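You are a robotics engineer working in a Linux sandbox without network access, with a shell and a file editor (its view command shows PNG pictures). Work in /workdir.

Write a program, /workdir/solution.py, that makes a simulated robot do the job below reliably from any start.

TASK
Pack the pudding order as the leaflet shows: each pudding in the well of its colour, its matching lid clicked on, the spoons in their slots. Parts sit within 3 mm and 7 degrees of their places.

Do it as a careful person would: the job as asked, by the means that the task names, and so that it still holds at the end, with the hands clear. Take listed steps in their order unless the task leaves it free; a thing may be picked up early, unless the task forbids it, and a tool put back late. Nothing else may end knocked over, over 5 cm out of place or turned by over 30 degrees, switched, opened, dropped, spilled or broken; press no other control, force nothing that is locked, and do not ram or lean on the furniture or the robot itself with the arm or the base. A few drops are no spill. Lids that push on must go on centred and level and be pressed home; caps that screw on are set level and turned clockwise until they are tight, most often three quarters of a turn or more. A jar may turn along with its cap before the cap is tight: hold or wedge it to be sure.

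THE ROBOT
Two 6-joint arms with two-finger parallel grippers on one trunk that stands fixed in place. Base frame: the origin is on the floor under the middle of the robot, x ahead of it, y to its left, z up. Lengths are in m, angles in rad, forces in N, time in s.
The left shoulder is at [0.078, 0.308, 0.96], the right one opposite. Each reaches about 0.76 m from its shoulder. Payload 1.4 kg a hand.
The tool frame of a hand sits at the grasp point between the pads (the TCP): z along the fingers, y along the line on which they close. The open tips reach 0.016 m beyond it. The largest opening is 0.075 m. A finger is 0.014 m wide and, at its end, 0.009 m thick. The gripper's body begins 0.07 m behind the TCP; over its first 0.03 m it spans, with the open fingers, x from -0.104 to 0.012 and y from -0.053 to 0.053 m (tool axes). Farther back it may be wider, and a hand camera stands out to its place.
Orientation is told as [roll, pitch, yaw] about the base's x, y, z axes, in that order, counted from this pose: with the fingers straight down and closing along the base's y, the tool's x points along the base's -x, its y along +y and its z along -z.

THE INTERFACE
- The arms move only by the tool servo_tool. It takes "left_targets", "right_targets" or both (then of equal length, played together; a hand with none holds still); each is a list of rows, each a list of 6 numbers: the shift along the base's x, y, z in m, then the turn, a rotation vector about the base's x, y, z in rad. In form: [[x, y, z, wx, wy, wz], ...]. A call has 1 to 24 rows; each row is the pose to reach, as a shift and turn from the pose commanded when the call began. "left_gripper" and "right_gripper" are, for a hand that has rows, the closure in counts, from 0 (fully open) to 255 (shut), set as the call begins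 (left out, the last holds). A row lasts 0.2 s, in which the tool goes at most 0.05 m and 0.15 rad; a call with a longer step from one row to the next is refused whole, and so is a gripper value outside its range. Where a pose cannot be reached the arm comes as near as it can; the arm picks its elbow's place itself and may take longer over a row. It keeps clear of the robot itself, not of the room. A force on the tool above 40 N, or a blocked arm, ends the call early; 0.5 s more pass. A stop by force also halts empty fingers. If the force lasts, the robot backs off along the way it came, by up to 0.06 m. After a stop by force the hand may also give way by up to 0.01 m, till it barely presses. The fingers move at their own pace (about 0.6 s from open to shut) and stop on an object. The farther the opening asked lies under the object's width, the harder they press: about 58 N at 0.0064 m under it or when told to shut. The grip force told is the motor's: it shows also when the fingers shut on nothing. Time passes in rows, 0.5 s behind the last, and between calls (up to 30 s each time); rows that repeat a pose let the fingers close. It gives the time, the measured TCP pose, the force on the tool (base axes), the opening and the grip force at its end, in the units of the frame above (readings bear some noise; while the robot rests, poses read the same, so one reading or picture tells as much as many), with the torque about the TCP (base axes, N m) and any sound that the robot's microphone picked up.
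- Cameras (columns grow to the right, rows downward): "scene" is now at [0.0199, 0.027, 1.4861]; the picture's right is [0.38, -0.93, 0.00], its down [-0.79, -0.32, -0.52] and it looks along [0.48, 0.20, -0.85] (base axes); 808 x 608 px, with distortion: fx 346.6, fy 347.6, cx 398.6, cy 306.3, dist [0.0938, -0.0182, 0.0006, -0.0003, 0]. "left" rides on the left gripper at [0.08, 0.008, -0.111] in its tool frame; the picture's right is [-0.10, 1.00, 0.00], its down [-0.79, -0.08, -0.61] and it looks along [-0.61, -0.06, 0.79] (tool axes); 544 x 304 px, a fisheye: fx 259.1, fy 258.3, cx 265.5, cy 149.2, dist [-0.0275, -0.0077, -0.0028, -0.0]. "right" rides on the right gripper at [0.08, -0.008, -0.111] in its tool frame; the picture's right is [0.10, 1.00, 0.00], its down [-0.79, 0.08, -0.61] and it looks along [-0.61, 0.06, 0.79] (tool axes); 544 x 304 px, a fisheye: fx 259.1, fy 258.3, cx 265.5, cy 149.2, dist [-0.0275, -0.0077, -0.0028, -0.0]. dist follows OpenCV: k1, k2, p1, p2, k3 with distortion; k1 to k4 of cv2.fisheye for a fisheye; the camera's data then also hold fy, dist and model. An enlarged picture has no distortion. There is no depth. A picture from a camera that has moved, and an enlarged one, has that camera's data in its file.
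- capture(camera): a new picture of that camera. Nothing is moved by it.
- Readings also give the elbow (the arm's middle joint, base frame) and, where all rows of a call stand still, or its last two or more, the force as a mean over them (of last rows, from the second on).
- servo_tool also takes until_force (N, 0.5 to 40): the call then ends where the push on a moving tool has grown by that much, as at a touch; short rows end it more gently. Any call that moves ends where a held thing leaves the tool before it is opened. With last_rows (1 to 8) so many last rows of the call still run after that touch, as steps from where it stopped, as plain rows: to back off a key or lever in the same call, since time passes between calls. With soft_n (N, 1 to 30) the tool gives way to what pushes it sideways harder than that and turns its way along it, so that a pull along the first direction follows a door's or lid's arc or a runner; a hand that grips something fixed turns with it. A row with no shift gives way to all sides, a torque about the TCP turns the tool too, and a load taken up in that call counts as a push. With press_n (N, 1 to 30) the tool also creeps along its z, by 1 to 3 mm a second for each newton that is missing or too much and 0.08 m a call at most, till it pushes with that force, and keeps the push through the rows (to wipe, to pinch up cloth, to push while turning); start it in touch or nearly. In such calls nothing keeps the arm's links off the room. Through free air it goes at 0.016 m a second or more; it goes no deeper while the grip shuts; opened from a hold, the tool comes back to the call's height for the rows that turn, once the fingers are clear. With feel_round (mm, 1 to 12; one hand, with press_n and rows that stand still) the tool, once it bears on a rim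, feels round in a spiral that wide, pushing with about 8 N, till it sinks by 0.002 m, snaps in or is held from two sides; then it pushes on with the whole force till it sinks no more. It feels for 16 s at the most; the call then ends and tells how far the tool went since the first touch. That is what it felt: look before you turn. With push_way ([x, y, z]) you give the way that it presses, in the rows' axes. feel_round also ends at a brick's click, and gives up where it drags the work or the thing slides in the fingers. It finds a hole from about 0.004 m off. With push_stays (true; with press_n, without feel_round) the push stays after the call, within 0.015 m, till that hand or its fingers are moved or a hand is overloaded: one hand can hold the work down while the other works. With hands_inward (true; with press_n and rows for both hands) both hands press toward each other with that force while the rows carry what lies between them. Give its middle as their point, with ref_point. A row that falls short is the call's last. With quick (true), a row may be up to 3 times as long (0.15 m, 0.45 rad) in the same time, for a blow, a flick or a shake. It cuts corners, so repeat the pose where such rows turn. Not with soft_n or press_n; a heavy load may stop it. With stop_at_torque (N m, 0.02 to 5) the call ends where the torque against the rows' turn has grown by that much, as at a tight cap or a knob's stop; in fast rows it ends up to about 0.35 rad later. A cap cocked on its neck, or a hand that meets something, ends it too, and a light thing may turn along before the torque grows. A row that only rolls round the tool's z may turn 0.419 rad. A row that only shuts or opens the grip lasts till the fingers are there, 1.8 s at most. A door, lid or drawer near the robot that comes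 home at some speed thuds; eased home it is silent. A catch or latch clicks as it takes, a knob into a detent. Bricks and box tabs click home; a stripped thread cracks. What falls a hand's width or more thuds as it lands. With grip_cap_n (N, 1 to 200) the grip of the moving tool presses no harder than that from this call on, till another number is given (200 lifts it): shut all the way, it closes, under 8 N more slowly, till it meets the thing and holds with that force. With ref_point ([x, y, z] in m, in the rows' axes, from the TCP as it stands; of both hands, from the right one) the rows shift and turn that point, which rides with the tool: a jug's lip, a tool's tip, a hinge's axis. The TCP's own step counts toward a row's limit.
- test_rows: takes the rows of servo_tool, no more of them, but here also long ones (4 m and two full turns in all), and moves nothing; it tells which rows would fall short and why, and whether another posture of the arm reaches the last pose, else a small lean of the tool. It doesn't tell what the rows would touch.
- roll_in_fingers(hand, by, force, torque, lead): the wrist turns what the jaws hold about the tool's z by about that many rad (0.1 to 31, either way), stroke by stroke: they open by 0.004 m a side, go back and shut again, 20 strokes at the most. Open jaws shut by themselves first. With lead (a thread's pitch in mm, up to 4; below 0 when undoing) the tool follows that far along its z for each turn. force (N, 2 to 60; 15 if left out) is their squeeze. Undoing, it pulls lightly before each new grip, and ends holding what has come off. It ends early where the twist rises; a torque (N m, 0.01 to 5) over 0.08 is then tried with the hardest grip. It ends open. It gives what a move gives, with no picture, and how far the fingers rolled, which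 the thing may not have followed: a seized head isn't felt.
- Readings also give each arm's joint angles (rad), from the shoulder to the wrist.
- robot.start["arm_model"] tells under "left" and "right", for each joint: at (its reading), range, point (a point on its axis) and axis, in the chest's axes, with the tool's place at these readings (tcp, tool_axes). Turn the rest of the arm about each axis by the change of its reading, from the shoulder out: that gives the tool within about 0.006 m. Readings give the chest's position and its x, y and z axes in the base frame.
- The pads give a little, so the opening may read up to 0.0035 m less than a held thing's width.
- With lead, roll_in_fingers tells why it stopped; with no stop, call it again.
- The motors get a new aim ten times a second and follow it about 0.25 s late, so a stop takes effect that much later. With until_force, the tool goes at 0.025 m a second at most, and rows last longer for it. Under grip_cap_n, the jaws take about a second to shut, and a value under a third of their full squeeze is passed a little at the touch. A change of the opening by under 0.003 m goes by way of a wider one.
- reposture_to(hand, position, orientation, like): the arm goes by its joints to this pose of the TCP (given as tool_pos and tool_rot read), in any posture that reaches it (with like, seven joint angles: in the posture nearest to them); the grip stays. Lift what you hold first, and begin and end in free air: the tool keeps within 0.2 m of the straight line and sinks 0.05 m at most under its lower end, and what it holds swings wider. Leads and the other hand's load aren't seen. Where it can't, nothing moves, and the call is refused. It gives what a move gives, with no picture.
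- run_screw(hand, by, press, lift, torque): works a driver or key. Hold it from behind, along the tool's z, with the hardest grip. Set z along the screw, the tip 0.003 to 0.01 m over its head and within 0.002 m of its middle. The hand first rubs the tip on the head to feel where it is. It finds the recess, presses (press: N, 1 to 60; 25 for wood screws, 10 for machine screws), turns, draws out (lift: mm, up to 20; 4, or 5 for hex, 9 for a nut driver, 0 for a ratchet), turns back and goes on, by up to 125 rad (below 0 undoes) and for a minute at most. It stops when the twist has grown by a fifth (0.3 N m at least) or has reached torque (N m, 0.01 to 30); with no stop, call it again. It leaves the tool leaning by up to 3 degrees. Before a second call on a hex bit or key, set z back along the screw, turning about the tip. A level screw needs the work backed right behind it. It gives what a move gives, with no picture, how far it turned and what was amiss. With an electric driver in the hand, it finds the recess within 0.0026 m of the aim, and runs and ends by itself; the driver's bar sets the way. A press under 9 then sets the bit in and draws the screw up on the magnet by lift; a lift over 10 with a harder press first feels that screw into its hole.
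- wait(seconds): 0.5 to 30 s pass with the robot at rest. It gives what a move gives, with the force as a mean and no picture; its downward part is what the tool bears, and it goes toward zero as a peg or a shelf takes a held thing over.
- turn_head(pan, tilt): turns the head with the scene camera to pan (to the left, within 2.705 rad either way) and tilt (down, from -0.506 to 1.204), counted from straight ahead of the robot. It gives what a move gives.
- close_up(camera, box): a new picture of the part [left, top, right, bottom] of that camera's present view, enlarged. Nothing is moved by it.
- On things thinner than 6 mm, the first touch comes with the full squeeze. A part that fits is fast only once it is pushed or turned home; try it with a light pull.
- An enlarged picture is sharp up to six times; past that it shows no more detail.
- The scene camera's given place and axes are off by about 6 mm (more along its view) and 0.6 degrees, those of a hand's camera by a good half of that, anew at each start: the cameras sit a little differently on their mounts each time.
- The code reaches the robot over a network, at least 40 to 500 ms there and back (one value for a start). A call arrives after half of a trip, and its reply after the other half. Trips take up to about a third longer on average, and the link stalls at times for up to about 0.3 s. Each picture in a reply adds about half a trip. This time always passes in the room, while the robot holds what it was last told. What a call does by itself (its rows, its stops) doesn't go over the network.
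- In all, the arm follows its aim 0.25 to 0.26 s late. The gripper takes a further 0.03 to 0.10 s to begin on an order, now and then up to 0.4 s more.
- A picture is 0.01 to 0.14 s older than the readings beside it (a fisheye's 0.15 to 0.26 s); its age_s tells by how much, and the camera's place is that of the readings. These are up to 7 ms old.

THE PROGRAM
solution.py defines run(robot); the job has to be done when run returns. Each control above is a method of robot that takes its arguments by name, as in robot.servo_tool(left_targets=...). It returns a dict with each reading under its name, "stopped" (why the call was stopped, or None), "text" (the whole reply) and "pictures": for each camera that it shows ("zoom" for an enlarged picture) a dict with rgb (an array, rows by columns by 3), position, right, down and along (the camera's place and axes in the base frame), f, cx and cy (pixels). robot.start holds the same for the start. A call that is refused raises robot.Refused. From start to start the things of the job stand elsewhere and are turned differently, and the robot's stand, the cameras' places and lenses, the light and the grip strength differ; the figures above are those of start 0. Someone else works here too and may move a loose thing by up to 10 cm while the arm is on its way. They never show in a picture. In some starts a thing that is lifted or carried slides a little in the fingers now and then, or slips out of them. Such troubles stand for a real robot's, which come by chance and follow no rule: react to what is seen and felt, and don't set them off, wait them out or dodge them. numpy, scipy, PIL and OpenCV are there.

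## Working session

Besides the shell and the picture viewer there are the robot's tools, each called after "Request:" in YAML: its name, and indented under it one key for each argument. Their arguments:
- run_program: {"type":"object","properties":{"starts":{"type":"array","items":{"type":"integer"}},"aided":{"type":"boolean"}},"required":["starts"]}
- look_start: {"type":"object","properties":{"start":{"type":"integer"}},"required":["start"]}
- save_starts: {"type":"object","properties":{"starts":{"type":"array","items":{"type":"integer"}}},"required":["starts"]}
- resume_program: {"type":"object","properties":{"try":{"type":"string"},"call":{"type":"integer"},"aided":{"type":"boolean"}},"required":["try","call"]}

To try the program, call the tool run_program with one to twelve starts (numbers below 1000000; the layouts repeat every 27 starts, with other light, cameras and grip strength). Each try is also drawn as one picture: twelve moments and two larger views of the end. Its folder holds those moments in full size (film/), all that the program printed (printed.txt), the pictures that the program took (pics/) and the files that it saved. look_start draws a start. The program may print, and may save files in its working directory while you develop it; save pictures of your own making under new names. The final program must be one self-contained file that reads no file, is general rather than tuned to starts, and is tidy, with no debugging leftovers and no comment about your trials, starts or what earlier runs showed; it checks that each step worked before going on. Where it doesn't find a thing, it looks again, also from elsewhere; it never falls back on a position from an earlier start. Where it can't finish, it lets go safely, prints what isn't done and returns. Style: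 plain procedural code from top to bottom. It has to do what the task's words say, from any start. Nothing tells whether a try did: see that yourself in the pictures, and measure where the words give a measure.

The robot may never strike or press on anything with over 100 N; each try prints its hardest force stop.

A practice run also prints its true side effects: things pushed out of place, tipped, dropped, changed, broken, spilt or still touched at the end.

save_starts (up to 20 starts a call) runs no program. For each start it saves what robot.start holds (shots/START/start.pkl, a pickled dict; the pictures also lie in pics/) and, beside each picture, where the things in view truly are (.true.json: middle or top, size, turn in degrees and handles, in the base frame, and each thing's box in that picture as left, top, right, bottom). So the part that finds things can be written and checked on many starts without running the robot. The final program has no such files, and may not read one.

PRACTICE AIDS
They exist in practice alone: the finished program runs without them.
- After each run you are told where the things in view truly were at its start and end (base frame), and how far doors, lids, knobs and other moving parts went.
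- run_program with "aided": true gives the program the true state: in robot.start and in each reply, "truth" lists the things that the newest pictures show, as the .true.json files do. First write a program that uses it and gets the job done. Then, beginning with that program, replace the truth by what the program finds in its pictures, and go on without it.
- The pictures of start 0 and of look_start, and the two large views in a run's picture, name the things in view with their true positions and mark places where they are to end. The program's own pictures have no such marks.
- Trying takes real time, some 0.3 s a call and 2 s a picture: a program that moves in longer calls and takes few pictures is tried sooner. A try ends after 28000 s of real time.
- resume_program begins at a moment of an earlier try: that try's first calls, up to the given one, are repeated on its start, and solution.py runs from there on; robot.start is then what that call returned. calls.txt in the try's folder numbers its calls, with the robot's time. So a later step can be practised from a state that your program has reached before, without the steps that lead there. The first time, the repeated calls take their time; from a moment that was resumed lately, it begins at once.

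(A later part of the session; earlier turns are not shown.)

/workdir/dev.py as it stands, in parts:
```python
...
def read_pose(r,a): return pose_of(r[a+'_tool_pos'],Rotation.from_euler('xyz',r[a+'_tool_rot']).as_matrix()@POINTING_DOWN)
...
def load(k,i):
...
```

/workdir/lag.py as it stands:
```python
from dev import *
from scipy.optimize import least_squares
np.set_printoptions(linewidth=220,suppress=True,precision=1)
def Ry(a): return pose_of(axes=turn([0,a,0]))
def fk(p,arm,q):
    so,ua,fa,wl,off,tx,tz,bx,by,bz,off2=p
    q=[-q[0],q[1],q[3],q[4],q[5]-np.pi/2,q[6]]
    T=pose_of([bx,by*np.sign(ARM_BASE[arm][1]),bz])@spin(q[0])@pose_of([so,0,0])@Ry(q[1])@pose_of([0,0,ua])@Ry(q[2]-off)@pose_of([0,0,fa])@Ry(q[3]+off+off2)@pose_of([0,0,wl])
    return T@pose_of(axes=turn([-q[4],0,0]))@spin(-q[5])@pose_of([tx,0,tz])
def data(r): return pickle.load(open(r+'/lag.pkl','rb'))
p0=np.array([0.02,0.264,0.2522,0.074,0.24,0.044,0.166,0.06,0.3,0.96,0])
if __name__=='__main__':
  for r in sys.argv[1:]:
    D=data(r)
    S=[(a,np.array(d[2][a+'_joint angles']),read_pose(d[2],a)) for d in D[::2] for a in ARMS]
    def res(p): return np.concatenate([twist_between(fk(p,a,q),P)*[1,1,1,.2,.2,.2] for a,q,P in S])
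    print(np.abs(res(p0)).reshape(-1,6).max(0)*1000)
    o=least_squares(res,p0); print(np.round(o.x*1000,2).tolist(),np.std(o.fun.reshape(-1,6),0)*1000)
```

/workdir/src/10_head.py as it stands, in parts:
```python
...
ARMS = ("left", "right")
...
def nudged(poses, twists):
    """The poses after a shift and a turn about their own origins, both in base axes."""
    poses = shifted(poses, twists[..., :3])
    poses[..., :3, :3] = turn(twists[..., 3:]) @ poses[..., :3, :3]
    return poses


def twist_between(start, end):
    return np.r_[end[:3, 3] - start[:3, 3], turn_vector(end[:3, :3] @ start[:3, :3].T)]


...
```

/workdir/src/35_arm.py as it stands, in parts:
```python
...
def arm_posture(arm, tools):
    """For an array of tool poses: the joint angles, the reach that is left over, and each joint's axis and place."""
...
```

```bash
cd /workdir; export OMP_NUM_THREADS=1; sed -i 's/q=\[-q\[0\],q\[1\],q\[3\],q\[4\],q\[5\]-np.pi\/2,q\[6\]\]/s=np.sign(ARM_BASE[arm][1]); q=[-s*q[0],q[1],q[3],q[4],s*(q[5]-np.pi\/2),s*q[6]]/' lag.py; python3 lag.py runs/014_start41 runs/014_start39
```

```text
[0.9 0.9 1.2 0.5 0.5 0.6]
[20.45, 263.8, 251.97, 86.59, 242.12, 44.29, 153.86, 59.97, 300.03, 959.96, -0.05] [0.2 0.3 0.3 0.2 0.2 0.2]
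[0.7 0.8 1.3 0.5 0.7 0.6]
[20.63, 263.9, 251.66, 74.9, 241.91, 44.08, 165.49, 60.0, 300.03, 959.67, 0.32] [0.2 0.3 0.3 0.2 0.2 0.2]
```

```bash
cd /workdir; export OMP_NUM_THREADS=1; cat > lag2.py <<'EOF'
import lag, dev
from lag import *
dev.SHOULDER_OUT,dev.UPPER_ARM,dev.FOREARM=0.02,0.264,0.2522
def track(D,arm):
    C=read_pose(D[0][2],arm); out=[]
    for k,kw,rep in D[1:]:
        mine=arm+'_targets' in kw; row=np.array(kw[arm+'_targets'][-1]) if mine else np.zeros(6)
        C=nudged(C,row); P=read_pose(rep,arm); note=[x for x in rep if 'reach' in x]
        out.append((k,mine,row,C,P,note,rep))
        if note and mine: C=P
    return out
if __name__=='__main__':
  D=data(sys.argv[1]); arm=sys.argv[2]; prev=None
  for i,(k,mine,row,C,P,note,rep) in enumerate(track(D,arm)):
    a=arm_posture(arm,np.array([C,P])); qc,q=a['joints']
    if prev is not None and (mine or (k=='wait' and last)):
        t=twist_between(C,P)
        print(i,k[:4],row[:3]*1000,'sp',round(a['spare'][1]*1000,1),'dqc',np.degrees(qc-prev)[:4],'q-qc',np.degrees(q-qc),'off',t[:3]*1000,'F',rep[arm+'_wrist_force'],'OUT' if note else '')
    prev=qc; last=mine
EOF
python3 lag2.py runs/014_start41 left | cut -c1-200 | sed 's/  */ /g'
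```

```text
2 serv [ 197.3 -273.5 -60.5] sp 193.4 dqc [-93.9 9.9 4.6 -20.8] q-qc [ 0.2 -0.1 0.1 0.3 0. -0.3] off [-1.5 1.4 -0.1] F [-0.2, 1.1, 0.6] 
3 serv [ 18.9 -6.5 -40. ] sp 201.2 dqc [-0. 6.8 2.4 -9.2] q-qc [ 0.1 -0.3 -0.1 0.1 0. -0. ] off [0.4 0.3 1.6] F [-0.3, 0.0, 0.5] 
4 wait [0. 0. 0.] sp 201.2 dqc [0. 0. 0. 0.] q-qc [ 0.1 -0.3 -0.1 0.1 0. 0. ] off [0.4 0.4 1.6] F [0.0, -0.2, 0.0] 
5 serv [ 0. 0. 48.] sp 174.4 dqc [ 0. -2.8 -8.3 11.1] q-qc [ 0.2 0.1 0.5 -0.3 0. 0.1] off [-0.8 1.5 -2.9] F [-3.9, 0.8, -1.8] 
6 wait [0. 0. 0.] sp 174.4 dqc [0. 0. 0. 0.] q-qc [ 0.1 0.1 0.5 -0.4 0. 0.1] off [-0.7 1. -2.7] F [-0.4, 0.4, 0.4] 
7 serv [ -0. -0. -24.] sp 187.1 dqc [ 0. 1.1 4.4 -5.5] q-qc [ 0.2 -0.2 -0.1 0.1 -0. 0.2] off [0.9 1. 1.5] F [0.8, -0.8, 1.5] 
8 serv [ -0. -0. -24.] sp 200.9 dqc [ 0. 1.6 3.9 -5.6] q-qc [ 0.1 -0.4 -0.1 0.3 0. 0.1] off [0.4 0.7 2.3] F [-0.1, 0.6, 0.0] 
9 serv [-18.9 6.5 -0. ] sp 217.8 dqc [ 0. -4.2 4.6 -0.3] q-qc [ 0.2 0.2 -0. -0.1 -0. 0.2] off [ 0.8 0.9 -0.7] F [1.9, -1.0, 0.7] 
10 serv [ 9.5 -3.3 0. ] sp 211.3 dqc [-0. 2.1 -2.2 0.1] q-qc [ 0.1 -0.4 0.4 -0.2 -0. 0.2] off [-1.1 1.1 -0.3] F [-1.9, 0.9, 0.6] 
11 serv [ 9.5 -3.3 0. ] sp 203.3 dqc [-0. 2.1 -2.3 0.2] q-qc [ 0.2 -0.4 0.5 -0.2 0. 0.1] off [-1.3 1.4 -0.4] F [-1.6, 0.0, -1.3] 
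12 serv [ 3.3 9.5 -0. ] sp 202.5 dqc [ 1.9 0. -0. 0. ] q-qc [-0.1 -0.2 0.4 -0.2 0.2 -0.1] off [-1.1 0.3 -0.7] F [-1.9, -0.8, -0.4] 
13 serv [-3.3 -9.5 0. ] sp 202.7 dqc [-1.9 -0. 0. -0. ] q-qc [ 0.3 -0.2 0.4 -0.1 -0.2 0.4] off [-0.8 1.8 -0.6] F [-1.4, 0.6, -0.1] 
14 serv [0. 0. 6.] sp 199.8 dqc [ 0. -0.5 -0.9 1.4] q-qc [ 0.3 0.2 0.5 -0.4 -0.1 0.3] off [-0.8 1.6 -2.8] F [-1.3, 0.6, -1.0] 
15 serv [0. 0. 6.] sp 196.0 dqc [ 0. -0.4 -1. 1.4] q-qc [ 0.3 0.3 0.4 -0.3 -0.1 0.3] off [-0.6 1.6 -3.1] F [-2.4, 1.0, -0.9] 
16 serv [0. 0. 6.] sp 192.8 dqc [ 0. -0.4 -1. 1.4] q-qc [ 0.2 0.2 0.5 -0.4 -0.1 0.3] off [-0.6 1.3 -3. ] F [-1.3, 1.4, -1.2] 
17 serv [ 0. 0. 12.] sp 184.6 dqc [ 0. -0.7 -2.1 2.8] q-qc [ 0.3 0.3 0.2 -0.2 -0.1 0.4] off [ 0.1 1.5 -2. ] F [-0.6, -0.1, -1.8] 
18 serv [ 0. 0. 12.] sp 177.6 dqc [ 0. -0.6 -2.2 2.8] q-qc [ 0.3 0.2 0.3 -0.2 -0.1 0.4] off [-0.5 1.9 -2.4] F [-2.3, 1.0, -1.5] 
19 serv [ -2.8 1. -42. ] sp 203.7 dqc [ 0. 1.9 7.9 -9.8] q-qc [ 0.3 -0.3 -0.1 0.1 -0.1 0.3] off [0.7 0.9 1.6] F [0.3, 0.3, 0.5] 
20 serv [ 2.8 -1. 0. ] sp 202.8 dqc [-0. 0.6 -0.7 0.1] q-qc [ 0.2 -0.2 0.4 -0. -0.1 0.3] off [-1.6 1.6 -0.8] F [-0.8, 0.6, -0.5] 
21 serv [-18.9 6.5 48. ] sp 189.1 dqc [ 0. -7.1 -3.9 11. ] q-qc [ 0.2 0.2 0.4 -0.4 -0.2 0.3] off [-0.2 0.7 -2.7] F [0.2, 0.1, -1.7] 
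22 serv [193. -67.3 -4.8] sp 100.7 dqc [ -0.3 26.9 -28.4 -18.5] q-qc [-0. -0.1 0.2 0.2 -0.3 -0.4] off [-2. -0.6 -0.8] F [-3.1, 1.6, -1.5] 
23 serv [ 18.9 -6.5 -40. ] sp 99.6 dqc [ 0. 6.2 -0.2 -6.1] q-qc [ 0.1 -0.3 0. 0.4 -0.3 -0.2] off [-1.2 0.4 1.6] F [-0.2, -0.1, 1.1] 
24 wait [0. 0. 0.] sp 99.5 dqc [0. 0. 0. 0.] q-qc [ 0.1 -0.3 -0. 0.4 -0.3 -0.2] off [-1.3 0. 1.8] F [-1.1, -0.2, 0.4] 
25 serv [ 0. 0. 48.] sp 79.1 dqc [ 0. -1.8 -8.3 10.1] q-qc [ 0.1 0.5 0.2 -0.1 -0.3 -0.3] off [-0.7 -0.3 -4.9] F [0.1, -0.6, -1.4] 
26 wait [0. 0. 0.] sp 79.0 dqc [0. 0. 0. 0.] q-qc [ 0.1 0.5 0.2 -0.1 -0.3 -0.2] off [-0.6 -0.3 -5. ] F [0.2, 0.1, -0.5] 
27 serv [ -0. -0. -24.] sp 88.8 dqc [ 0. 0.7 4.5 -5.1] q-qc [-0.1 -0.2 -0.3 0.3 -0.2 -0.2] off [-0.1 -1.5 2.8] F [1.2, -0.7, 0.6] 
28 serv [ -0. -0. -24.] sp 98.5 dqc [ 0. 1.1 3.8 -4.9] q-qc [ 0.1 -0.3 -0.4 0.4 -0.3 -0.2] off [ 0.5 -0.6 4.2] F [-0.4, -0.2, 1.2] 
29 serv [-18.9 6.5 -0. ] sp 117.0 dqc [-0. -4.3 6.6 -2.3] q-qc [ 0.1 0.4 -0.3 0.4 -0.2 -0.1] off [-0.1 0.2 -1.5] F [2.4, -2.1, 0.9] 
30 serv [ 9.5 -3.3 0. ] sp 109.6 dqc [ 0. 2.1 -3.3 1.1] q-qc [-0. -0.4 0.3 -0.1 -0.2 -0.2] off [-0.7 -0.6 1.6] F [-6.0, 1.3, -0.7] 
31 serv [ 9.5 -3.3 0. ] sp 100.0 dqc [ 0. 2.2 -3.4 1.2] q-qc [ 0.1 -0.3 0.1 0. -0.3 -0.1] off [-0.4 0.2 1.3] F [-2.9, 0.3, -0.6] 
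32 serv [ 3.3 9.5 -0. ] sp 99.5 dqc [ 1.3 0. -0. 0. ] q-qc [-0.1 -0.2 -0. 0. 0.1 -0.4] off [-0. -0.8 2. ] F [0.6, -0.2, 0.1] 
33 serv [-3.3 -9.5 0. ] sp 99.6 dqc [-1.3 -0. 0. -0. ] q-qc [ 0.2 -0.2 -0. -0. -0.2 -0. ] off [0.6 0.7 1.7] F [1.8, -0.4, 0.6] 
34 serv [0. 0. 6.] sp 97.2 dqc [ 0. -0.3 -0.9 1.2] q-qc [ 0.2 0.1 -0. 0. -0.2 0. ] off [ 0.1 1.1 -1.2] F [-0.4, 0.2, -1.2] 
35 serv [0. 0. 6.] sp 94.4 dqc [ 0. -0.3 -0.9 1.2] q-qc [ 0.2 0.5 -0.1 0.1 -0.2 0. ] off [ 0.4 1.3 -3.2] F [-0.5, 0.5, 0.2] 
36 serv [0. 0. 6.] sp 92.6 dqc [ 0. -0.3 -1. 1.2] q-qc [ 0.2 0.4 0.1 -0.1 -0.2 0. ] off [-0.3 1.3 -4. ] F [2.2, -1.3, -0.6] 
37 serv [ 0. 0. 12.] sp 87.7 dqc [ 0. -0.5 -2.1 2.5] q-qc [ 0.3 0.5 0.3 -0.2 -0.3 0.1] off [-0.3 1.7 -5.3] F [-3.0, 1.3, -1.0] 
38 serv [ 0. 0. 12.] sp 81.3 dqc [ 0. -0.3 -2.2 2.6] q-qc [ 0.3 0.9 -0.1 0. -0.2 0. ] off [ 0.3 1.5 -6.5] F [-1.4, 0.7, -1.0] 
39 serv [ -2.8 1. -42. ] sp 100.6 dqc [-0. 1. 8.1 -9.2] q-qc [ 0.2 -0.2 -0.7 0.6 -0.2 0. ] off [1.4 0.2 4.5] F [4.1, -0.8, 0.7] 
40 serv [ 2.8 -1. 0. ] sp 100.0 dqc [ 0. 0.7 -1. 0.4] q-qc [ 0.1 -0.3 0.1 0.1 -0.2 0. ] off [-0.7 0.8 1.1] F [-1.1, 0.5, -0.9] 
41 serv [-18.9 6.5 48. ] sp 96.8 dqc [-0. -6.5 -1.3 7.8] q-qc [ 0.2 0.5 0.3 -0.1 -0.3 0.1] off [-0.6 1.2 -5.2] F [0.1, 0.1, -0.9] 
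42 serv [143.2 -49.7 -5.5] sp 46.1 dqc [ -0. 20.4 -21.7 -19.2] q-qc [ 0.2 0. -0.6 1. -0.1 -0.1] off [-0.7 1.6 1.3] F [-6.6, 1.9, -1.0] 
43 serv [ 18.9 -6.5 -40. ] sp 39.8 dqc [ 0. 7.3 -3.9 -3.3] q-qc [-0.1 -0.3 -0.2 0.8 0.1 -0.2] off [-1.6 0. 2.1] F [-7.5, 2.4, 0.1] 
44 wait [0. 0. 0.] sp 39.3 dqc [0. 0. 0. 0.] q-qc [-0. -0.2 -0.5 0.9 -0. -0.1] off [-0.8 0.1 3. ] F [-1.4, 0.9, -0.9] 
45 serv [ 0. 0. 48.] sp 26.0 dqc [ 0. -1. -9.2 10.1] q-qc [ 0.1 0.7 0.2 -0.2 -0.1 -0.1] off [ 0.2 0.9 -7.8] F [4.7, -1.3, -0.8] 
46 wait [0. 0. 0.] sp 25.7 dqc [0. 0. 0. 0.] q-qc [ 0. 0.6 0. -0.1 -0.1 -0.1] off [-0.1 0. -6.5] F [0.1, 0.0, -0.7] 
47 serv [ -0. -0. -24.] sp 32.8 dqc [ 0. 0.2 5.2 -5.3] q-qc [ 0.1 0.1 -0.4 0.4 -0.1 -0.1] off [0.5 1.1 1.2] F [-4.9, 1.2, 0.5] 
48 serv [ -0. -0. -24.] sp 39.5 dqc [ 0. 0.8 4. -4.8] q-qc [ 0.1 -0.4 -0.4 0.5 -0. -0.1] off [0.7 0.5 6. ] F [-2.1, 1.0, 0.1] 
49 serv [-18.9 6.5 -0. ] sp 59.2 dqc [-0. -5.5 10.1 -4.5] q-qc [ 0.1 0.3 -0.1 0. -0.1 -0.1] off [ 0.4 0.8 -2.6] F [7.3, -3.1, 1.1] 
50 serv [ 9.5 -3.3 0. ] sp 50.2 dqc [ 0. 2.7 -4.8 2.1] q-qc [ 0.1 -0.5 0.2 -0.2 -0.1 -0.1] off [0.6 0.7 4.1] F [-5.5, 2.3, 0.0] 
51 serv [ 9.5 -3.3 0. ] sp 40.2 dqc [ 0. 2.9 -5.3 2.4] q-qc [-0. -0.2 0. 0. 0. -0.1] off [-0.3 -0.4 1.2] F [-5.2, 1.9, -0.8] 
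52 serv [ 3.3 9.5 -0. ] sp 40.0 dqc [ 1.1 0. -0. 0. ] q-qc [-0.2 -0.1 -0. -0.1 0.1 -0.1] off [ 0.1 -2. 2.1] F [3.2, -1.7, -0.1] 
53 serv [-3.3 -9.5 0. ] sp 39.8 dqc [-1.1 -0. 0. -0. ] q-qc [ 0.3 -0. -0.2 0.1 -0.2 0.2] off [1.6 2.7 1.7] F [-3.4, 1.9, 0.3] 
54 serv [0. 0. 6.] sp 38.7 dqc [ 0. -0.3 -0.9 1.2] q-qc [ 0.3 0.2 0. -0. -0.2 0.2] off [ 0.8 3.3 -2.4] F [1.8, -0.3, -0.2] 
55 serv [0. 0. 6.] sp 37.3 dqc [ 0. -0.2 -1. 1.2] q-qc [ 0.4 0.5 0.2 -0.1 -0.2 0.2] off [ 0.1 3.6 -6.4] F [-1.8, -0.3, -1.5] 
56 serv [0. 0. 6.] sp 35.8 dqc [ 0. -0.2 -1. 1.2] q-qc [ 0.3 0.6 0.3 -0.3 -0.2 0.2] off [ 0.4 3.3 -8.1] F [-0.4, 0.9, -0.4] 
57 serv [ 0. 0. 12.] sp 32.4 dqc [ 0. -0.3 -2.3 2.5] q-qc [ 0.3 0.5 0.5 -0.4 -0.2 0.2] off [ 0.1 3.3 -7.6] F [-0.7, 0.1, -1.0] 
58 serv [ 0. 0. 12.] sp 27.8 dqc [ 0. -0.1 -2.6 2.7] q-qc [ 0.1 0.8 0. -0.1 -0.1 0.1] off [ 0.1 1.2 -8.3] F [-0.9, 0.8, -1.0] 
59 serv [ -2.8 1. -42. ] sp 42.1 dqc [-0. 0.1 9.4 -9.5] q-qc [ 0.1 -0.3 -0.5 0.3 -0.2 0.1] off [1.4 0. 5.8] F [2.5, -0.7, 1.0] 
60 serv [ 2.8 -1. 0. ] sp 40.6 dqc [ 0. 0.9 -1.6 0.7] q-qc [ 0.1 -0.2 0.2 -0.2 -0.1 0.1] off [0.2 0.8 1.4] F [-1.9, 1.2, -0.4] 
61 serv [-18.9 6.5 48. ] sp 43.8 dqc [-0. -7.4 2.4 5. ] q-qc [ 0.2 0.6 -0.3 -0.1 -0.2 0.2] off [ 1.5 0.7 -4. ] F [0.3, -0.6, -1.0] 
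62 serv [ 81.6 -28.3 15.8] sp 27.0 dqc [ 0. 11.7 -10.3 -20.9] q-qc [-0.1 -0.2 -0.3 1. 0. 0.1] off [-1.5 -0.5 1.6] F [1.7, -0.7, -0.1] 
63 serv [ 18.9 -6.5 -40. ] sp 15.9 dqc [ 0. 9.3 -8.8 -0.5] q-qc [-0.1 -0.2 -0.2 1. 0.1 0.1] off [-1.5 -0.4 1.4] F [-8.2, 2.8, -0.1] 
64 wait [0. 0. 0.] sp 15.6 dqc [0. 0. 0. 0.] q-qc [ 0. -0.2 -0.5 1.2 0. 0.1] off [-1. 0.6 2.1] F [-2.3, 0.1, 0.3] 
65 serv [ 0. 0. 48.] sp 5.9 dqc [ 0. 0.1 -11.1 11. ] q-qc [ 0. 1.6 -0.4 0.5 -0. 0.1] off [ -0.3 0.2 -18.4] F [0.6, -1.1, 0.2] 
66 wait [0. 0. 0.] sp 6.0 dqc [0. 0. 0. 0.] q-qc [-0. 1.4 -0.1 0.3 -0. 0.1] off [ -0.5 0.1 -17.7] F [4.1, 0.1, -1.4] 
67 serv [ -0. -0. -24.] sp 11.1 dqc [ 0. -0.7 6.8 -6.1] q-qc [-0. 0.2 -0.7 0.8 0. 0.1] off [-0.2 0.2 -0. ] F [-1.9, 1.4, -0.3] 
68 serv [ -0. -0. -24.] sp 15.0 dqc [ 0. 0.6 4.3 -4.9] q-qc [ 0.1 -0.2 -1. 0.9 0. 0.1] off [1.4 1.5 7.2] F [-7.5, 2.4, 0.9] 
69 serv [-18.9 6.5 -0. ] sp 35.9 dqc [-0. -7.3 14.2 -6.9] q-qc [ 0. 1. -0. 0.8 -0. 0.1] off [ -2.4 0.9 -14.9] F [2.9, -0.9, -0.2] 
70 serv [ 9.5 -3.3 0. ] sp 25.2 dqc [ 0. 3.3 -6.4 3.1] q-qc [-0. -0.5 -0.6 0.3 0.1 0.1] off [ 1.1 -0.5 9.9] F [-6.0, 2.9, 0.0] 
71 serv [ 9.5 -3.3 0. ] sp 14.9 dqc [ 0. 4. -7.8 3.8] q-qc [-0. 0.3 -1.2 1. -0. 0.1] off [ 0.7 -0.2 2.3] F [-3.5, 1.3, 0.5] 
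72 serv [ 3.3 9.5 -0. ] sp 15.1 dqc [ 1. 0. -0.1 0. ] q-qc [-0.3 0.2 -0.9 0.8 0.2 -0.1] off [-0.4 -2.7 2.1] F [-3.2, -1.0, 0.3] 
73 serv [-3.3 -9.5 0. ] sp 14.9 dqc [-1. -0. 0.1 -0. ] q-qc [ 0.3 0.3 -1.1 0.9 -0.1 0.2] off [1.9 3.1 2.4] F [-1.7, 1.4, -0.4] 
74 serv [0. 0. 6.] sp 13.7 dqc [ 0. -0.2 -0.9 1.1] q-qc [ 0.2 0.7 -1.4 1. -0.1 0.2] off [ 1.6 2.3 -0.9] F [6.5, -1.7, -1.0] 
75 serv [0. 0. 6.] sp 12.8 dqc [ 0. -0.2 -1. 1.2] q-qc [ 0.2 1.2 -1.2 0.9 -0.2 0.2] off [ 0.9 1.5 -7.7] F [-0.6, 0.6, -1.0] 
76 serv [0. 0. 6.] sp 11.6 dqc [ 0. -0.1 -1.1 1.2] q-qc [ 0.2 1.2 -1.4 0.8 -0.2 0.2] off [ 1.4 1.3 -7.2] F [4.1, -2.3, -0.1] 
77 serv [ 0. 0. 12.] sp 9.9 dqc [ 0. -0. -2.6 2.7] q-qc [ 0.1 1. -0.6 0.6 -0.2 0.2] off [ 0.3 1.6 -9.9] F [2.1, -1.0, -0.7] 
78 serv [ 0. 0. 12.] sp 6.5 dqc [ 0. 0.3 -3.3 3. ] q-qc [ 0.2 1.6 -1.5 1. -0.2 0.2] off [ 1.2 1.7 -11.7] F [4.9, -1.8, -1.3] 
79 serv [ -2.8 1. -42. ] sp 17.6 dqc [ -0. -1. 11.6 -10.5] q-qc [ 0.1 -0.2 -1.3 1. -0.2 0.2] off [1.6 0.6 9.1] F [1.8, -0.6, 1.1] 
80 serv [ 2.8 -1. 0. ] sp 15.6 dqc [ 0. 1.3 -2.5 1.2] q-qc [ 0.1 0. -0.5 0.7 -0.1 0.2] off [0.3 1.4 1.2] F [-2.3, 0.4, 0.0] 
81 serv [-18.9 6.5 48. ] sp 23.9 dqc [-0. -9.5 7.4 2.1] q-qc [ 0.2 1. -1.1 0.3 -0.3 0.3] off [ 2.5 0.9 -4. ] F [2.3, 0.1, -0.1] 
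82 serv [ 7.6 -3.1 -8. ] sp 18.6 dqc [-0. 3.3 -4.5 1.2] q-qc [ 0.1 -0.1 -0.8 0.5 -0.2 0.4] off [1. 0.9 5.2] F [-4.7, 0.7, -0.1] 
83 serv [ 18.9 -6.5 -40. ] sp 6.4 dqc [ 0. 10.5 -11.4 0.9] q-qc [ 0.1 0.3 -2.2 2.1 -0.2 0.3] off [0.4 0.8 6.2] F [0.1, -0.1, 0.1] 
84 wait [0. 0. 0.] sp 6.5 dqc [0. 0. 0. 0.] q-qc [ 0.1 0.2 -2. 1.9 -0.2 0.3] off [0.3 0.8 6. ] F [2.4, -0.5, 0.5] 
85 serv [ 0. 0. 48.] sp -0.0 dqc [ 0. 4.6 -20.3 15.6] q-qc [ 0. -0.8 0. -1.7 -0.1 0.4] off [ 1.7 0. 15.8] F [-1.8, 1.1, 2.1] 
86 wait [0. 0. 0.] sp -0.2 dqc [0. 0. 0. 0.] q-qc [ 0.1 -0.8 0. -0.7 -0.2 0.3] off [-0. 0.9 12. ] F [-2.8, 0.3, 0.8] 
87 serv [ -0. -0. -24.] sp 3.2 dqc [ 0. -4.1 13.6 -9.6] q-qc [ 0.1 1.4 -0.9 0.6 -0.2 0.3] off [ -0.1 1. -13.2] F [7.0, -1.8, 0.0] 
88 serv [ -0. -0. -24.] sp 8.1 dqc [ 0. -0.6 6.6 -6. ] q-qc [ 0. -0.5 0.1 -0.2 -0.1 0.3] off [ 0.6 -0.2 6. ] F [-8.3, 2.5, -0.7] 
89 serv [-18.9 6.5 -0. ] sp 27.9 dqc [-0. -8.9 17.5 -8.6] q-qc [ 0. 0.7 0.1 -0.1 -0. 0.3] off [-0.4 0.6 -8.9] F [0.9, -0.5, -0.6] 
90 serv [ 9.5 -3.3 0. ] sp 17.0 dqc [ 0. 3.8 -7.5 3.6] q-qc [ 0. -0.4 -0.8 -0.1 -0. 0.3] off [ 2.4 -0.4 11.7] F [-2.7, 1.3, 0.8] 
91 serv [ 9.5 -3.3 0. ] sp 7.1 dqc [ 0. 5.1 -10. 4.9] q-qc [ 0.1 1. -1.2 1.5 -0.2 0.3] off [-0.9 0.9 -7.7] F [-0.4, -0.1, -0.6] 
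92 serv [ 3.3 9.5 -0. ] sp 7.4 dqc [ 1. 0. -0.1 0. ] q-qc [-0.4 0.7 -0.7 0.6 0.3 0.1] off [-1.4 -3.3 -5. ] F [2.3, -1.8, -0.2] 
93 serv [-3.3 -9.5 0. ] sp 8.0 dqc [-1. -0. 0.1 -0. ] q-qc [ 0.2 0.4 -0.1 0.1 0. 0.3] off [ 0.8 3.2 -4.9] F [-5.7, 2.3, -0.8] 
94 serv [0. 0. 6.] sp 6.5 dqc [ 0. -0. -1.3 1.3] q-qc [ 0.2 0.8 -0.7 0.1 0. 0.3] off [ 1.7 2.4 -4.8] F [1.6, -0.1, -0.4] 
95 serv [0. 0. 6.] sp 6.0 dqc [ 0. 0.1 -1.5 1.4] q-qc [ 0.1 0.8 0.1 -0.1 0. 0.3] off [ 0.2 1.9 -10.7] F [-6.4, 3.1, -0.7] 
96 serv [0. 0. 6.] sp 4.2 dqc [ 0. 0.2 -1.7 1.6] q-qc [ 0.2 1.2 -1.1 0.3 -0.1 0.3] off [ 1.5 1.8 -7. ] F [3.9, -0.5, -0.8] 
97 serv [ 0. 0. 12.] sp 2.0 dqc [ 0. 1. -4.7 3.7] q-qc [ 0.2 0.3 -0.8 0.3 -0. 0.3] off [1.6 2.7 1.6] F [5.2, -1.1, -0.9] 
98 serv [ 0. 0. 12.] sp -0.1 dqc [ 0. 4.1 -11. 6.9] q-qc [ 0.1 0.6 0. 0.1 -0. 0.3] off [ 0.1 1.9 -7.7] F [1.2, -0.6, -0.3] 
99 serv [ -2.8 1. -42. ] sp 10.2 dqc [ -0. -7. 23.7 -16.7] q-qc [ 0.3 -1.1 -0.9 -1. -0.1 0.3] off [ 5.4 1.9 24.6] F [-7.4, 1.9, 1.6] 
100 serv [ 2.8 -1. 0. ] sp 8.2 dqc [ 0. 1.7 -3.4 1.7] q-qc [0.1 0.3 0.2 0.5 0. 0.3] off [-1.4 1.9 -8. ] F [-8.6, 3.4, 0.2] 
101 serv [-18.9 6.5 48. ] sp 16.7 dqc [ -0. -10.5 9.7 0.9] q-qc [ 0.3 1. -0.7 -0.1 -0. 0.3] off [ 2.8 2.7 -5.7] F [7.9, -3.0, -0.2] 
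102 serv [ 4.4 -3.4 -6.3] sp 13.6 dqc [-0.1 2.4 -3.2 0.8] q-qc [ 0.2 -0.4 -0.3 0.3 -0.3 0.3] off [0.4 1.4 6.4] F [-2.5, 1.3, 0.3] 
103 serv [ 18.9 -6.5 -40. ] sp 1.4 dqc [ 0. 12.4 -15.4 3. ] q-qc [ 0.2 1.8 -2.7 2.7 -0.3 0.3] off [ -1.5 2.2 -10.7] F [1.2, 0.2, 0.8] 
104 wait [0. 0. 0.] sp 1.4 dqc [0. 0. 0. 0.] q-qc [ 0.2 2.8 -2.9 2.1 -0.3 0.3] off [ -0.8 2. -19.6] F [5.5, -2.3, -0.5] 
105 serv [ 0. 0. 48.] sp -0.3 dqc [ 0. 0.3 -11.3 11. ] q-qc [ 0.2 1.9 0. -4.1 -0.3 0.2] off [ 2.4 1.6 -9.9] F [-1.2, 0.6, 1.0] OUT
106 wait [0. 0. 0.] sp -0.2 dqc [ 0.2 1.9 0. -4.1] q-qc [-0.1 0.1 0. 0.6 0.1 0. ] off [-1.7 -0.4 -3.7] F [-1.5, 1.3, -0.5] 
107 serv [ -0. -0. -24.] sp 3.9 dqc [ 0. -4.7 14.9 -10.3] q-qc [ 0. 1.3 -0.9 1.2 0.2 -0. ] off [ -1.1 1.5 -13.4] F [7.1, -2.2, 1.1] 
108 serv [ -0. -0. -24.] sp 7.8 dqc [ 0. 0.1 5.3 -5.4] q-qc [-0.1 0.5 -0.3 1.1 0.2 -0. ] off [-2.1 -0.2 -7.8] F [-1.6, 1.3, 1.6] 
109 serv [-18.9 6.5 -0. ] sp 28.2 dqc [-0. -8.9 17.6 -8.7] q-qc [-0.1 1.7 0.2 0.5 0.1 -0. ] off [ -3.8 -0.1 -24.1] F [3.5, -0.8, -0.7] 
110 serv [ 9.5 -3.3 0. ] sp 17.4 dqc [ 0. 3.8 -7.5 3.7] q-qc [-0.1 0.5 -0.5 0.6 0.2 -0. ] off [-0.7 -0.9 -4.8] F [-1.6, 1.0, 0.9] 
111 serv [ 9.5 -3.3 0. ] sp 7.4 dqc [ 0. 5.1 -10.1 5. ] q-qc [-0.1 2.1 -0.8 2.2 0.1 -0. ] off [ -5. 0.7 -27.3] F [-0.2, 0.8, 0.5] 
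112 serv [ 3.3 9.5 -0. ] sp 6.7 dqc [ 1. 0.1 -0.1 0.1] q-qc [-0.3 2.3 -1.6 2.1 0.2 -0.2] off [ -4.1 -2.8 -23.3] F [7.4, -3.1, -0.8] 
113 serv [-3.3 -9.5 0. ] sp 7.2 dqc [-1. -0.1 0.1 -0.1] q-qc [ 0.1 2.1 -1. 1.6 0. -0.1] off [ -2.4 2.8 -24.3] F [1.7, -0.7, -0.3] 
114 serv [0. 0. 6.] sp 7.0 dqc [ 0. -0.2 -1. 1.2] q-qc [ 0.1 2. -0.3 1. 0.1 -0.1] off [ -2.8 2.4 -26.9] F [3.7, -0.9, -0.6] 
115 serv [0. 0. 6.] sp 6.4 dqc [ 0. -0.1 -1.2 1.3] q-qc [ 0.1 1.7 0. 0.9 0.1 -0.1] off [ -2.8 2.3 -25.1] F [5.4, -1.9, -2.1] 
116 serv [0. 0. 6.] sp 4.9 dqc [ 0. 0. -1.4 1.4] q-qc [ 0.1 2.4 -0.8 1.5 -0. -0.1] off [ -2.9 2.4 -29.4] F [-7.6, 1.9, -0.2] 
117 serv [ 0. 0. 12.] sp 3.2 dqc [ 0. 0.4 -3.6 3.2] q-qc [ 0.1 2.6 -0.2 1.1 0. -0. ] off [ -2.9 2.4 -34.5] F [-3.8, 1.8, -1.1] 
118 serv [ 0. 0. 12.] sp 0.7 dqc [ 0. 1.6 -6.1 4.4] q-qc [ 0.1 2.8 -1. 1.6 -0.1 -0. ] off [ -2.5 2.1 -33.3] F [4.6, -0.9, -0.7] 
119 serv [ -2.8 1. -42. ] sp 10.9 dqc [ -0. -3.6 16.8 -13.2] q-qc [ 0.1 1.5 -0.1 1.3 -0. -0. ] off [ -3.5 1.9 -22.1] F [-5.4, 1.5, -0.4] 
120 serv [ 2.8 -1. 0. ] sp 7.0 dqc [ 0. 1.7 -3.5 1.7] q-qc [ 0.1 1.3 -1.4 1.5 -0. -0. ] off [ -0.9 1. -10.9] F [1.3, 0.4, 0.9] 
121 serv [-18.9 6.5 48. ] sp 18.8 dqc [ -0. -11.2 11.1 0.1] q-qc [-0.1 1.9 -0.3 0.5 0.1 -0. ] off [ -1. -0.3 -22.7] F [2.9, -1.1, -1.0] 
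122 serv [-606.5 409.3 52. ] sp 186.3 dqc [ 86.6 -77.3 65.2 76.1] q-qc [ 0.6 0.5 4.1 -2.7 -0.1 0.4] off [ -3.1 -2. -19. ] F [0.1, -1.3, -0.7] 
123 serv [-21.9 14.8 1.9] sp 174.7 dqc [ 7.2 3.6 -3. 1.7] q-qc [ 0.3 1. 3.7 -2.5 0.4 0.4] off [ -3. -1.6 -18.6] F [-0.5, -2.2, -2.3] 
```

```bash
cd /workdir; export OMP_NUM_THREADS=1; cat > lag3.py <<'EOF'
from lag2 import *
T={}
for r in ('014_start41','014_start39'):
  for arm in ARMS:
    D=data('runs/'+r); tr=[t for t in track(D,arm)]
    rows=[];last=False
    for k,mine,row,C,P,note,rep in tr:
        if mine or (k=='wait' and last): rows.append((k,row,C,P,note))
        last=mine
    # align on the first descent of each block
    idx=[i for i,x in enumerate(rows) if abs(x[1][2]+0.04)<1e-6]
    T[r,arm]=[rows[i-1:i+19] for i in idx]
names='arrive down40out20 wait up48 wait dn24 dn24 in20 out10 out10 side side up6 up6 up6 up12 up12 dn42in3 out3 up48in20'.split()
for b in (2,3,4,5):
    print('block',b)
    for j,n in enumerate(names):
        s=f'{n:12s}'
        for key in T:
            k,row,C,P,note=T[key][b][j]; t=twist_between(C,P); a=arm_posture(key[1],np.array([C,P])); side=a['axes'][0][1]
            s+=f" |{a['spare'][1]*1000:4.0f} z{t[2]*1000:4.0f} p{np.degrees(t[3:]@side):5.1f}{'*' if note else ' '}"
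        print(s)
EOF
python3 lag3.py
```

```text
block 2
arrive       |  46 z   1 p  0.4  |  47 z   2 p  0.2  |  48 z   0 p  0.2  |  46 z   0 p  0.1 
down40out20  |  40 z   2 p  0.3  |  39 z   1 p  0.3  |  38 z   0 p  0.3  |  41 z  -1 p  0.1 
wait         |  39 z   3 p  0.2  |  40 z   1 p  0.2  |  39 z   1 p  0.3  |  41 z  -0 p  0.1 
up48         |  26 z  -8 p  0.6  |  25 z  -2 p  0.2  |  25 z  -7 p  0.6  |  27 z  -5 p  0.2 
wait         |  26 z  -7 p  0.6  |  26 z  -3 p  0.2  |  25 z  -6 p  0.6  |  27 z  -5 p  0.2 
dn24         |  33 z   1 p  0.0  |  33 z  -2 p  0.2  |  31 z  -0 p  0.3  |  34 z  -4 p  0.5 
dn24         |  39 z   6 p -0.4  |  39 z   5 p -0.4  |  39 z   3 p -0.1  |  40 z   7 p -0.5 
in20         |  59 z  -3 p  0.2  |  59 z  -4 p  0.4  |  59 z  -5 p  0.7  |  59 z  -3 p  0.6 
out10        |  50 z   4 p -0.5  |  51 z   5 p -0.7  |  48 z   6 p -0.6  |  50 z   7 p -0.7 
out10        |  40 z   1 p -0.1  |  40 z   2 p -0.2  |  38 z   1 p -0.0  |  40 z   3 p -0.2 
side         |  40 z   2 p -0.3  |  40 z   3 p -0.3  |  38 z   2 p -0.1  |  41 z   0 p  0.0 
side         |  40 z   2 p -0.2  |  40 z   2 p -0.3  |  39 z   0 p  0.2  |  41 z   4 p -0.4 
up6          |  39 z  -2 p  0.2  |  39 z  -1 p -0.0  |  39 z  -7 p  0.7  |  40 z  -2 p  0.1 
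up6          |  37 z  -6 p  0.6  |  37 z  -3 p  0.2  |  37 z  -7 p  0.6  |  38 z  -2 p -0.0 
up6          |  36 z  -8 p  0.6  |  35 z  -5 p  0.3  |  35 z  -7 p  0.4  |  35 z  -1 p  0.1 
up12         |  32 z  -8 p  0.6  |  32 z  -7 p  0.4  |  32 z  -7 p  0.6  |  33 z  -6 p  0.4 
up12         |  28 z  -8 p  0.7  |  28 z  -4 p  0.2  |  26 z  -3 p  0.4  |  28 z  -3 p  0.3 
dn42in3      |  42 z   6 p -0.5  |  42 z  -2 p  0.3  |  42 z  -2 p  0.6  |  42 z  -2 p  0.3 
out3         |  41 z   1 p -0.2  |  41 z   1 p -0.1  |  39 z   5 p -0.2  |  40 z   3 p -0.1 
up48in20     |  44 z  -4 p  0.2  |  44 z  -3 p -0.0  |  43 z  -5 p  0.4  |  43 z  -4 p  0.2 
block 3
arrive       |  27 z   2 p  0.4  |  28 z   4 p -0.1  |  28 z   2 p  0.0  |  26 z   3 p  0.0 
down40out20  |  16 z   1 p  0.5  |  17 z   2 p -0.2  |  18 z   2 p  0.0  |  16 z   4 p -0.4 
wait         |  16 z   2 p  0.5  |  16 z   3 p -0.3  |  18 z   2 p  0.0  |  16 z   5 p -0.5 
up48         |   6 z -18 p  1.7  |   6 z   5 p -0.5  |   7 z   1 p -0.3  |   6 z   3 p -0.4 
wait         |   6 z -18 p  1.6  |   6 z   5 p -0.5  |   7 z   2 p -0.3  |   6 z   4 p -0.5 
dn24         |  11 z  -0 p  0.3  |  11 z  -6 p  0.8  |  11 z   2 p  0.1  |  12 z -10 p  1.0 
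dn24         |  15 z   7 p -0.3  |  15 z  -3 p  0.4  |  16 z   4 p -0.1  |  16 z   0 p -0.2 
in20         |  36 z -15 p  1.8  |  34 z  -5 p  0.7  |  35 z  -7 p  0.7  |  35 z  -5 p  0.5 
out10        |  25 z  10 p -0.8  |  26 z   8 p -0.8  |  27 z   6 p -0.8  |  26 z   7 p -0.9 
out10        |  15 z   2 p  0.1  |  16 z   2 p -0.2  |  17 z   2 p -0.4  |  16 z   2 p -0.3 
side         |  15 z   2 p  0.1  |  16 z   3 p -0.2  |  17 z   2 p -0.4  |  16 z   1 p -0.1 
side         |  15 z   2 p  0.0  |  16 z   2 p -0.2  |  17 z   2 p -0.4  |  16 z   3 p -0.3 
up6          |  14 z  -1 p  0.3  |  15 z  -0 p  0.1  |  16 z   1 p -0.4  |  14 z  -1 p  0.1 
up6          |  13 z  -8 p  0.8  |  14 z  -3 p  0.2  |  15 z  -2 p  0.0  |  14 z  -6 p  0.4 
up6          |  12 z  -7 p  0.7  |  13 z   0 p -0.3  |  13 z  -4 p  0.1  |  13 z  -5 p  0.2 
up12         |  10 z -10 p  1.0  |  10 z   3 p -0.4  |  10 z   1 p -0.3  |  11 z   1 p -0.4 
up12         |   7 z -12 p  1.1  |   8 z   3 p -0.3  |   8 z   3 p -0.4  |   9 z   3 p -0.6 
dn42in3      |  18 z   9 p -0.5  |  18 z  -5 p  0.6  |  19 z  -6 p  0.7  |  19 z  -7 p  0.7 
out3         |  16 z   1 p  0.2  |  16 z   3 p -0.1  |  16 z   5 p -0.4  |  16 z   5 p -0.5 
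up48in20     |  24 z  -4 p  0.2  |  25 z  -4 p  0.2  |  25 z  -4 p  0.0  |  25 z  -5 p  0.1 
block 4
arrive       |  19 z   5 p -0.3  |  18 z   7 p -0.6  |  19 z   5 p -0.8  |  19 z   6 p -0.7 
down40out20  |   6 z   6 p  0.2  |   8 z   4 p -0.6  |   8 z   2 p -0.3  |   8 z   6 p -0.5 
wait         |   7 z   6 p  0.2  |   8 z   5 p -0.5  |   8 z   3 p -0.4  |   8 z   6 p -0.6 
up48         |  -0 z  16 p -2.5  |  -0 z -29 p  2.5* |  -0 z  -7 p -0.2* |  -0 z -17 p  1.7 
wait         |  -0 z  12 p -1.5  |  -0 z  -3 p  0.2  |  -0 z   1 p -0.1  |  -0 z -30 p  2.7 
dn24         |   3 z -13 p  1.2  |   6 z   8 p -0.6  |   6 z  -7 p  0.7  |   3 z  20 p -2.3 
dn24         |   8 z   6 p -0.6  |   8 z  15 p -1.5  |  11 z  -4 p  0.5  |   9 z  -8 p  0.8 
in20         |  28 z  -9 p  0.7  |  27 z  24 p -2.3  |  29 z  -6 p  0.8  |  26 z   3 p -0.4 
out10        |  17 z  12 p -1.3  |  19 z  30 p -3.1  |  20 z   7 p -0.7  |  17 z   5 p -0.4 
out10        |   7 z  -8 p  1.2  |   9 z  22 p -2.2  |  10 z   1 p  0.1  |   7 z   2 p -0.3 
side         |   7 z  -5 p  0.6  |   9 z  21 p -2.2  |  10 z   2 p -0.2  |   7 z  -6 p  0.7 
side         |   8 z  -5 p  0.4  |   9 z  21 p -2.1  |   9 z   1 p  0.0  |   7 z  -5 p  0.6 
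up6          |   7 z  -5 p  0.2  |   8 z  23 p -2.4  |   8 z   0 p  0.0  |   6 z  -7 p  0.7 
up6          |   6 z -11 p  0.8  |   7 z  27 p -2.9  |   7 z   4 p -0.3  |   6 z  -3 p  0.4 
up6          |   4 z  -7 p  0.4  |   6 z  28 p -2.9  |   6 z  -0 p  0.1  |   4 z   8 p -0.7 
up12         |   2 z   2 p -0.2  |   4 z  23 p -2.4  |   3 z   3 p -0.2  |   2 z   6 p -0.5 
up12         |  -0 z  -8 p  0.7  |   1 z  29 p -3.2  |   2 z   2 p -0.2  |   1 z  10 p -0.8 
dn42in3      |  10 z  25 p -3.0  |  11 z  22 p -2.3  |  11 z  -6 p  0.7  |  10 z -10 p  0.9 
out3         |   8 z  -8 p  1.1  |  10 z  29 p -3.0  |  10 z   0 p  0.0  |   8 z   4 p -0.3 
up48in20     |  17 z  -6 p  0.2  |  19 z  18 p -2.2  |  20 z  -5 p  0.2  |  17 z  -6 p  0.6 
block 5
arrive       |  14 z   6 p -0.4  |  13 z  33 p -3.5  |  14 z   2 p -0.3  |  13 z   5 p -0.2 
down40out20  |   1 z -11 p  1.8  |   2 z  30 p -3.5  |   1 z   1 p -0.1  |   2 z   7 p -1.1 
wait         |   1 z -20 p  2.0  |   2 z  23 p -2.4  |   1 z   3 p -0.4  |   2 z   2 p -0.2 
up48         |  -0 z -10 p -2.2* |  -0 z -34 p  0.8* |   1 z -38 p  0.8* |   0 z -58 p  4.5*
wait         |  -0 z  -4 p  0.7  |  -0 z   2 p -0.9  |   1 z   0 p  0.0  |   0 z  32 p -3.7 
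dn24         |   4 z -13 p  1.6  |   5 z  21 p -2.5  |   6 z  -2 p  0.2  |   2 z  24 p -3.5 
dn24         |   8 z  -8 p  1.3  |   7 z  26 p -3.2  |   8 z  10 p -0.9  |   6 z  35 p -4.2 
in20         |  28 z -24 p  2.4  |  26 z  32 p -3.9  |  26 z  -1 p  0.2  |  24 z  42 p -5.0 
out10        |  17 z  -5 p  0.6  |  18 z  32 p -3.8  |  17 z  15 p -1.5  |  17 z  43 p -5.0 
out10        |   7 z -27 p  3.4  |   8 z  28 p -3.4  |   7 z   9 p -0.9  |   8 z  38 p -4.5 
side         |   7 z -23 p  2.8  |   7 z  32 p -3.9  |   7 z  10 p -1.0  |   7 z  43 p -5.1 
side         |   7 z -24 p  2.7  |   7 z  29 p -3.5  |   8 z   9 p -0.9  |   7 z  41 p -5.1 
up6          |   7 z -27 p  2.8  |   7 z  27 p -3.5  |   7 z   5 p -0.5  |   6 z  43 p -5.2 
up6          |   6 z -25 p  2.6  |   6 z  27 p -3.3  |   6 z  -1 p  0.0  |   5 z  46 p -5.4 
up6          |   5 z -29 p  3.2  |   5 z  31 p -3.9  |   6 z  -1 p -0.2  |   4 z  42 p -5.0 
up12         |   3 z -34 p  3.4  |   4 z  27 p -3.5  |   4 z   4 p -0.7  |   3 z  32 p -4.0 
up12         |   1 z -33 p  3.4  |   2 z  27 p -3.3  |   1 z  14 p -1.4  |   2 z  41 p -5.0 
dn42in3      |  11 z -22 p  2.6  |  10 z  15 p -2.1  |  10 z   1 p -0.0  |   9 z  41 p -5.0 
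out3         |   7 z -11 p  1.4  |   8 z  33 p -4.0  |   8 z  11 p -1.0  |   8 z  44 p -5.1 
up48in20     |  19 z -23 p  2.1  |  19 z  22 p -2.9  |  20 z   2 p -0.4  |  18 z  31 p -3.8 
```

```bash
cd /workdir; cat reach.py; python3 - <<'EOF'
import pickle
D=pickle.load(open('/workdir/runs/014_start41/lag.pkl','rb'))
for k,kw,rep in D:
    for x in rep:
        if 'reach' in x: print(x,':',rep[x]); print(rep['text'][:700]); raise SystemExit
EOF
```

```text
from dev import *
FL=dict(green='matcha',yellow='mango',pink='berry',brown='cocoa')
def truth_things(T):
    sp=[t for t in T if 'spoon' in t['name']]; R=turn(UP*np.radians(sp[0]['yaw']+90)); c=np.mean([t['centre'] for t in sp],0)-R@[0.13,0,0]; c[2]=BOARD_Z
    P=carrier_poses(pose_of(c,R))
    for i in range(4): P['spoon',i]=P['stand',i]
    for t in T:
        n=t['name'].split()
        if n[-1]=='pudding': P['cup',n[0]]=pose_of([*t['centre'][:2],BOARD_Z])
        if n[-1]=='lid': P['lid',FL[n[0]]]=pose_of([*t['centre'][:2],BOARD_Z])
    return P
def truth_world(s):
    w=new_world(pickle.load(open(f'shots/{s}/start.pkl','rb')))
    w['poses'].update(truth_things(json.load(open(f'shots/{s}/pics/000_scene.true.json'))['things']))
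    for n in named(w['poses'],*PARTS): w['holder'][n]=('stand',n[1]) if n[0]=='spoon' else None
    return w
def d(p):
    if p['cost']==np.inf: return 'NONE'
    g=p['pick']['grasp']; R=g['tool']; t=round(np.degrees(np.arccos(-R[2,2])))
    return f"{p['pick']['arm'][0]}{t}{'E%d'%round(np.degrees(heading(R))) if g['width']==0.022 else ''}{'s%d'%round(-R[0,3]*1000) if p['name'][0]=='cup' and R[0,3] else ''}:{p['cost']:.0f}"
def do(w,n,h,out):
    for k in range(4):
        p=plan_transfer(w,n,h); m=p['name']; out.append(('' if m==n else f'[{m[0]}{m[1]}]')+d(p))
        s=p['put']['site'] if p['cost']<np.inf else site_in(w['poses'],h)
        w['poses'][m],w['holder'][m]=s['pose'],s['holder']
        if s['holder']==h: break
        out[-1]+='>>'
if __name__=='__main__':
  for s in eval(sys.argv[1]):
    w=truth_world(s); out=[]; t=time.time(); sp=[('spoon',i) for i in range(4)]; sl=[('slot',i) for i in range(4)]
    while sp:
        a,b=next_spoon(w,sp,sl); out.append(f'{a[1]}>{b[1]}'); do(w,a,b,out); sp.remove(a); sl.remove(b)
    t1=time.time()-t
    for k,h in(('cup','well'),('lid','cup')):
        out.append('|')
        for f in WELLS:
            if (k,f) in w['poses'] and (h,f) in w['poses']: do(w,(k,f),(h,f),out)
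    print(s,' '.join(out),round(t1),round(time.time()-t),flush=True)
left hand out of reach, approached as far as the arm can : row 3 (row 3: the arm is stretched; short by 0.009 m and 0.0 rad)
time: 158.8
left_tool_pos: [0.7588, 0.0581, 0.9588]
left_tool_rot: [-0.009, -1.264, -0.328]
left_wrist_force: [-1.2, 0.6, 1.0]
left_wrist_torque: [0.01, -0.08, -0.02]
left_gripper_width: 0.0749
left_finger_force: 0.1
left_joint angles: [0.333, 1.333, 0.0, 0.272, 0.271, 1.567, 0.002]
left_elbow: [0.3195, 0.2117, 1.0224]
left hand out of reach, approached as far as the arm can: row 3 (row 3: the arm is stretched; short by 0.009 m and 0.0 rad)
right_tool_pos: [0.1106, -0.4877, 0.9904]
right_tool_rot: [-0.004, -0.066, -1.309]
right_wrist_force: [0.7, 0.1, -0.1]
right_wrist_torque: [0.02, 0.01, -0.02]
right_gripper_width: 0.075
right_finger_force: 0.1
right_joint angles: [-1.306, -0.188, 0.0, 1.9
```

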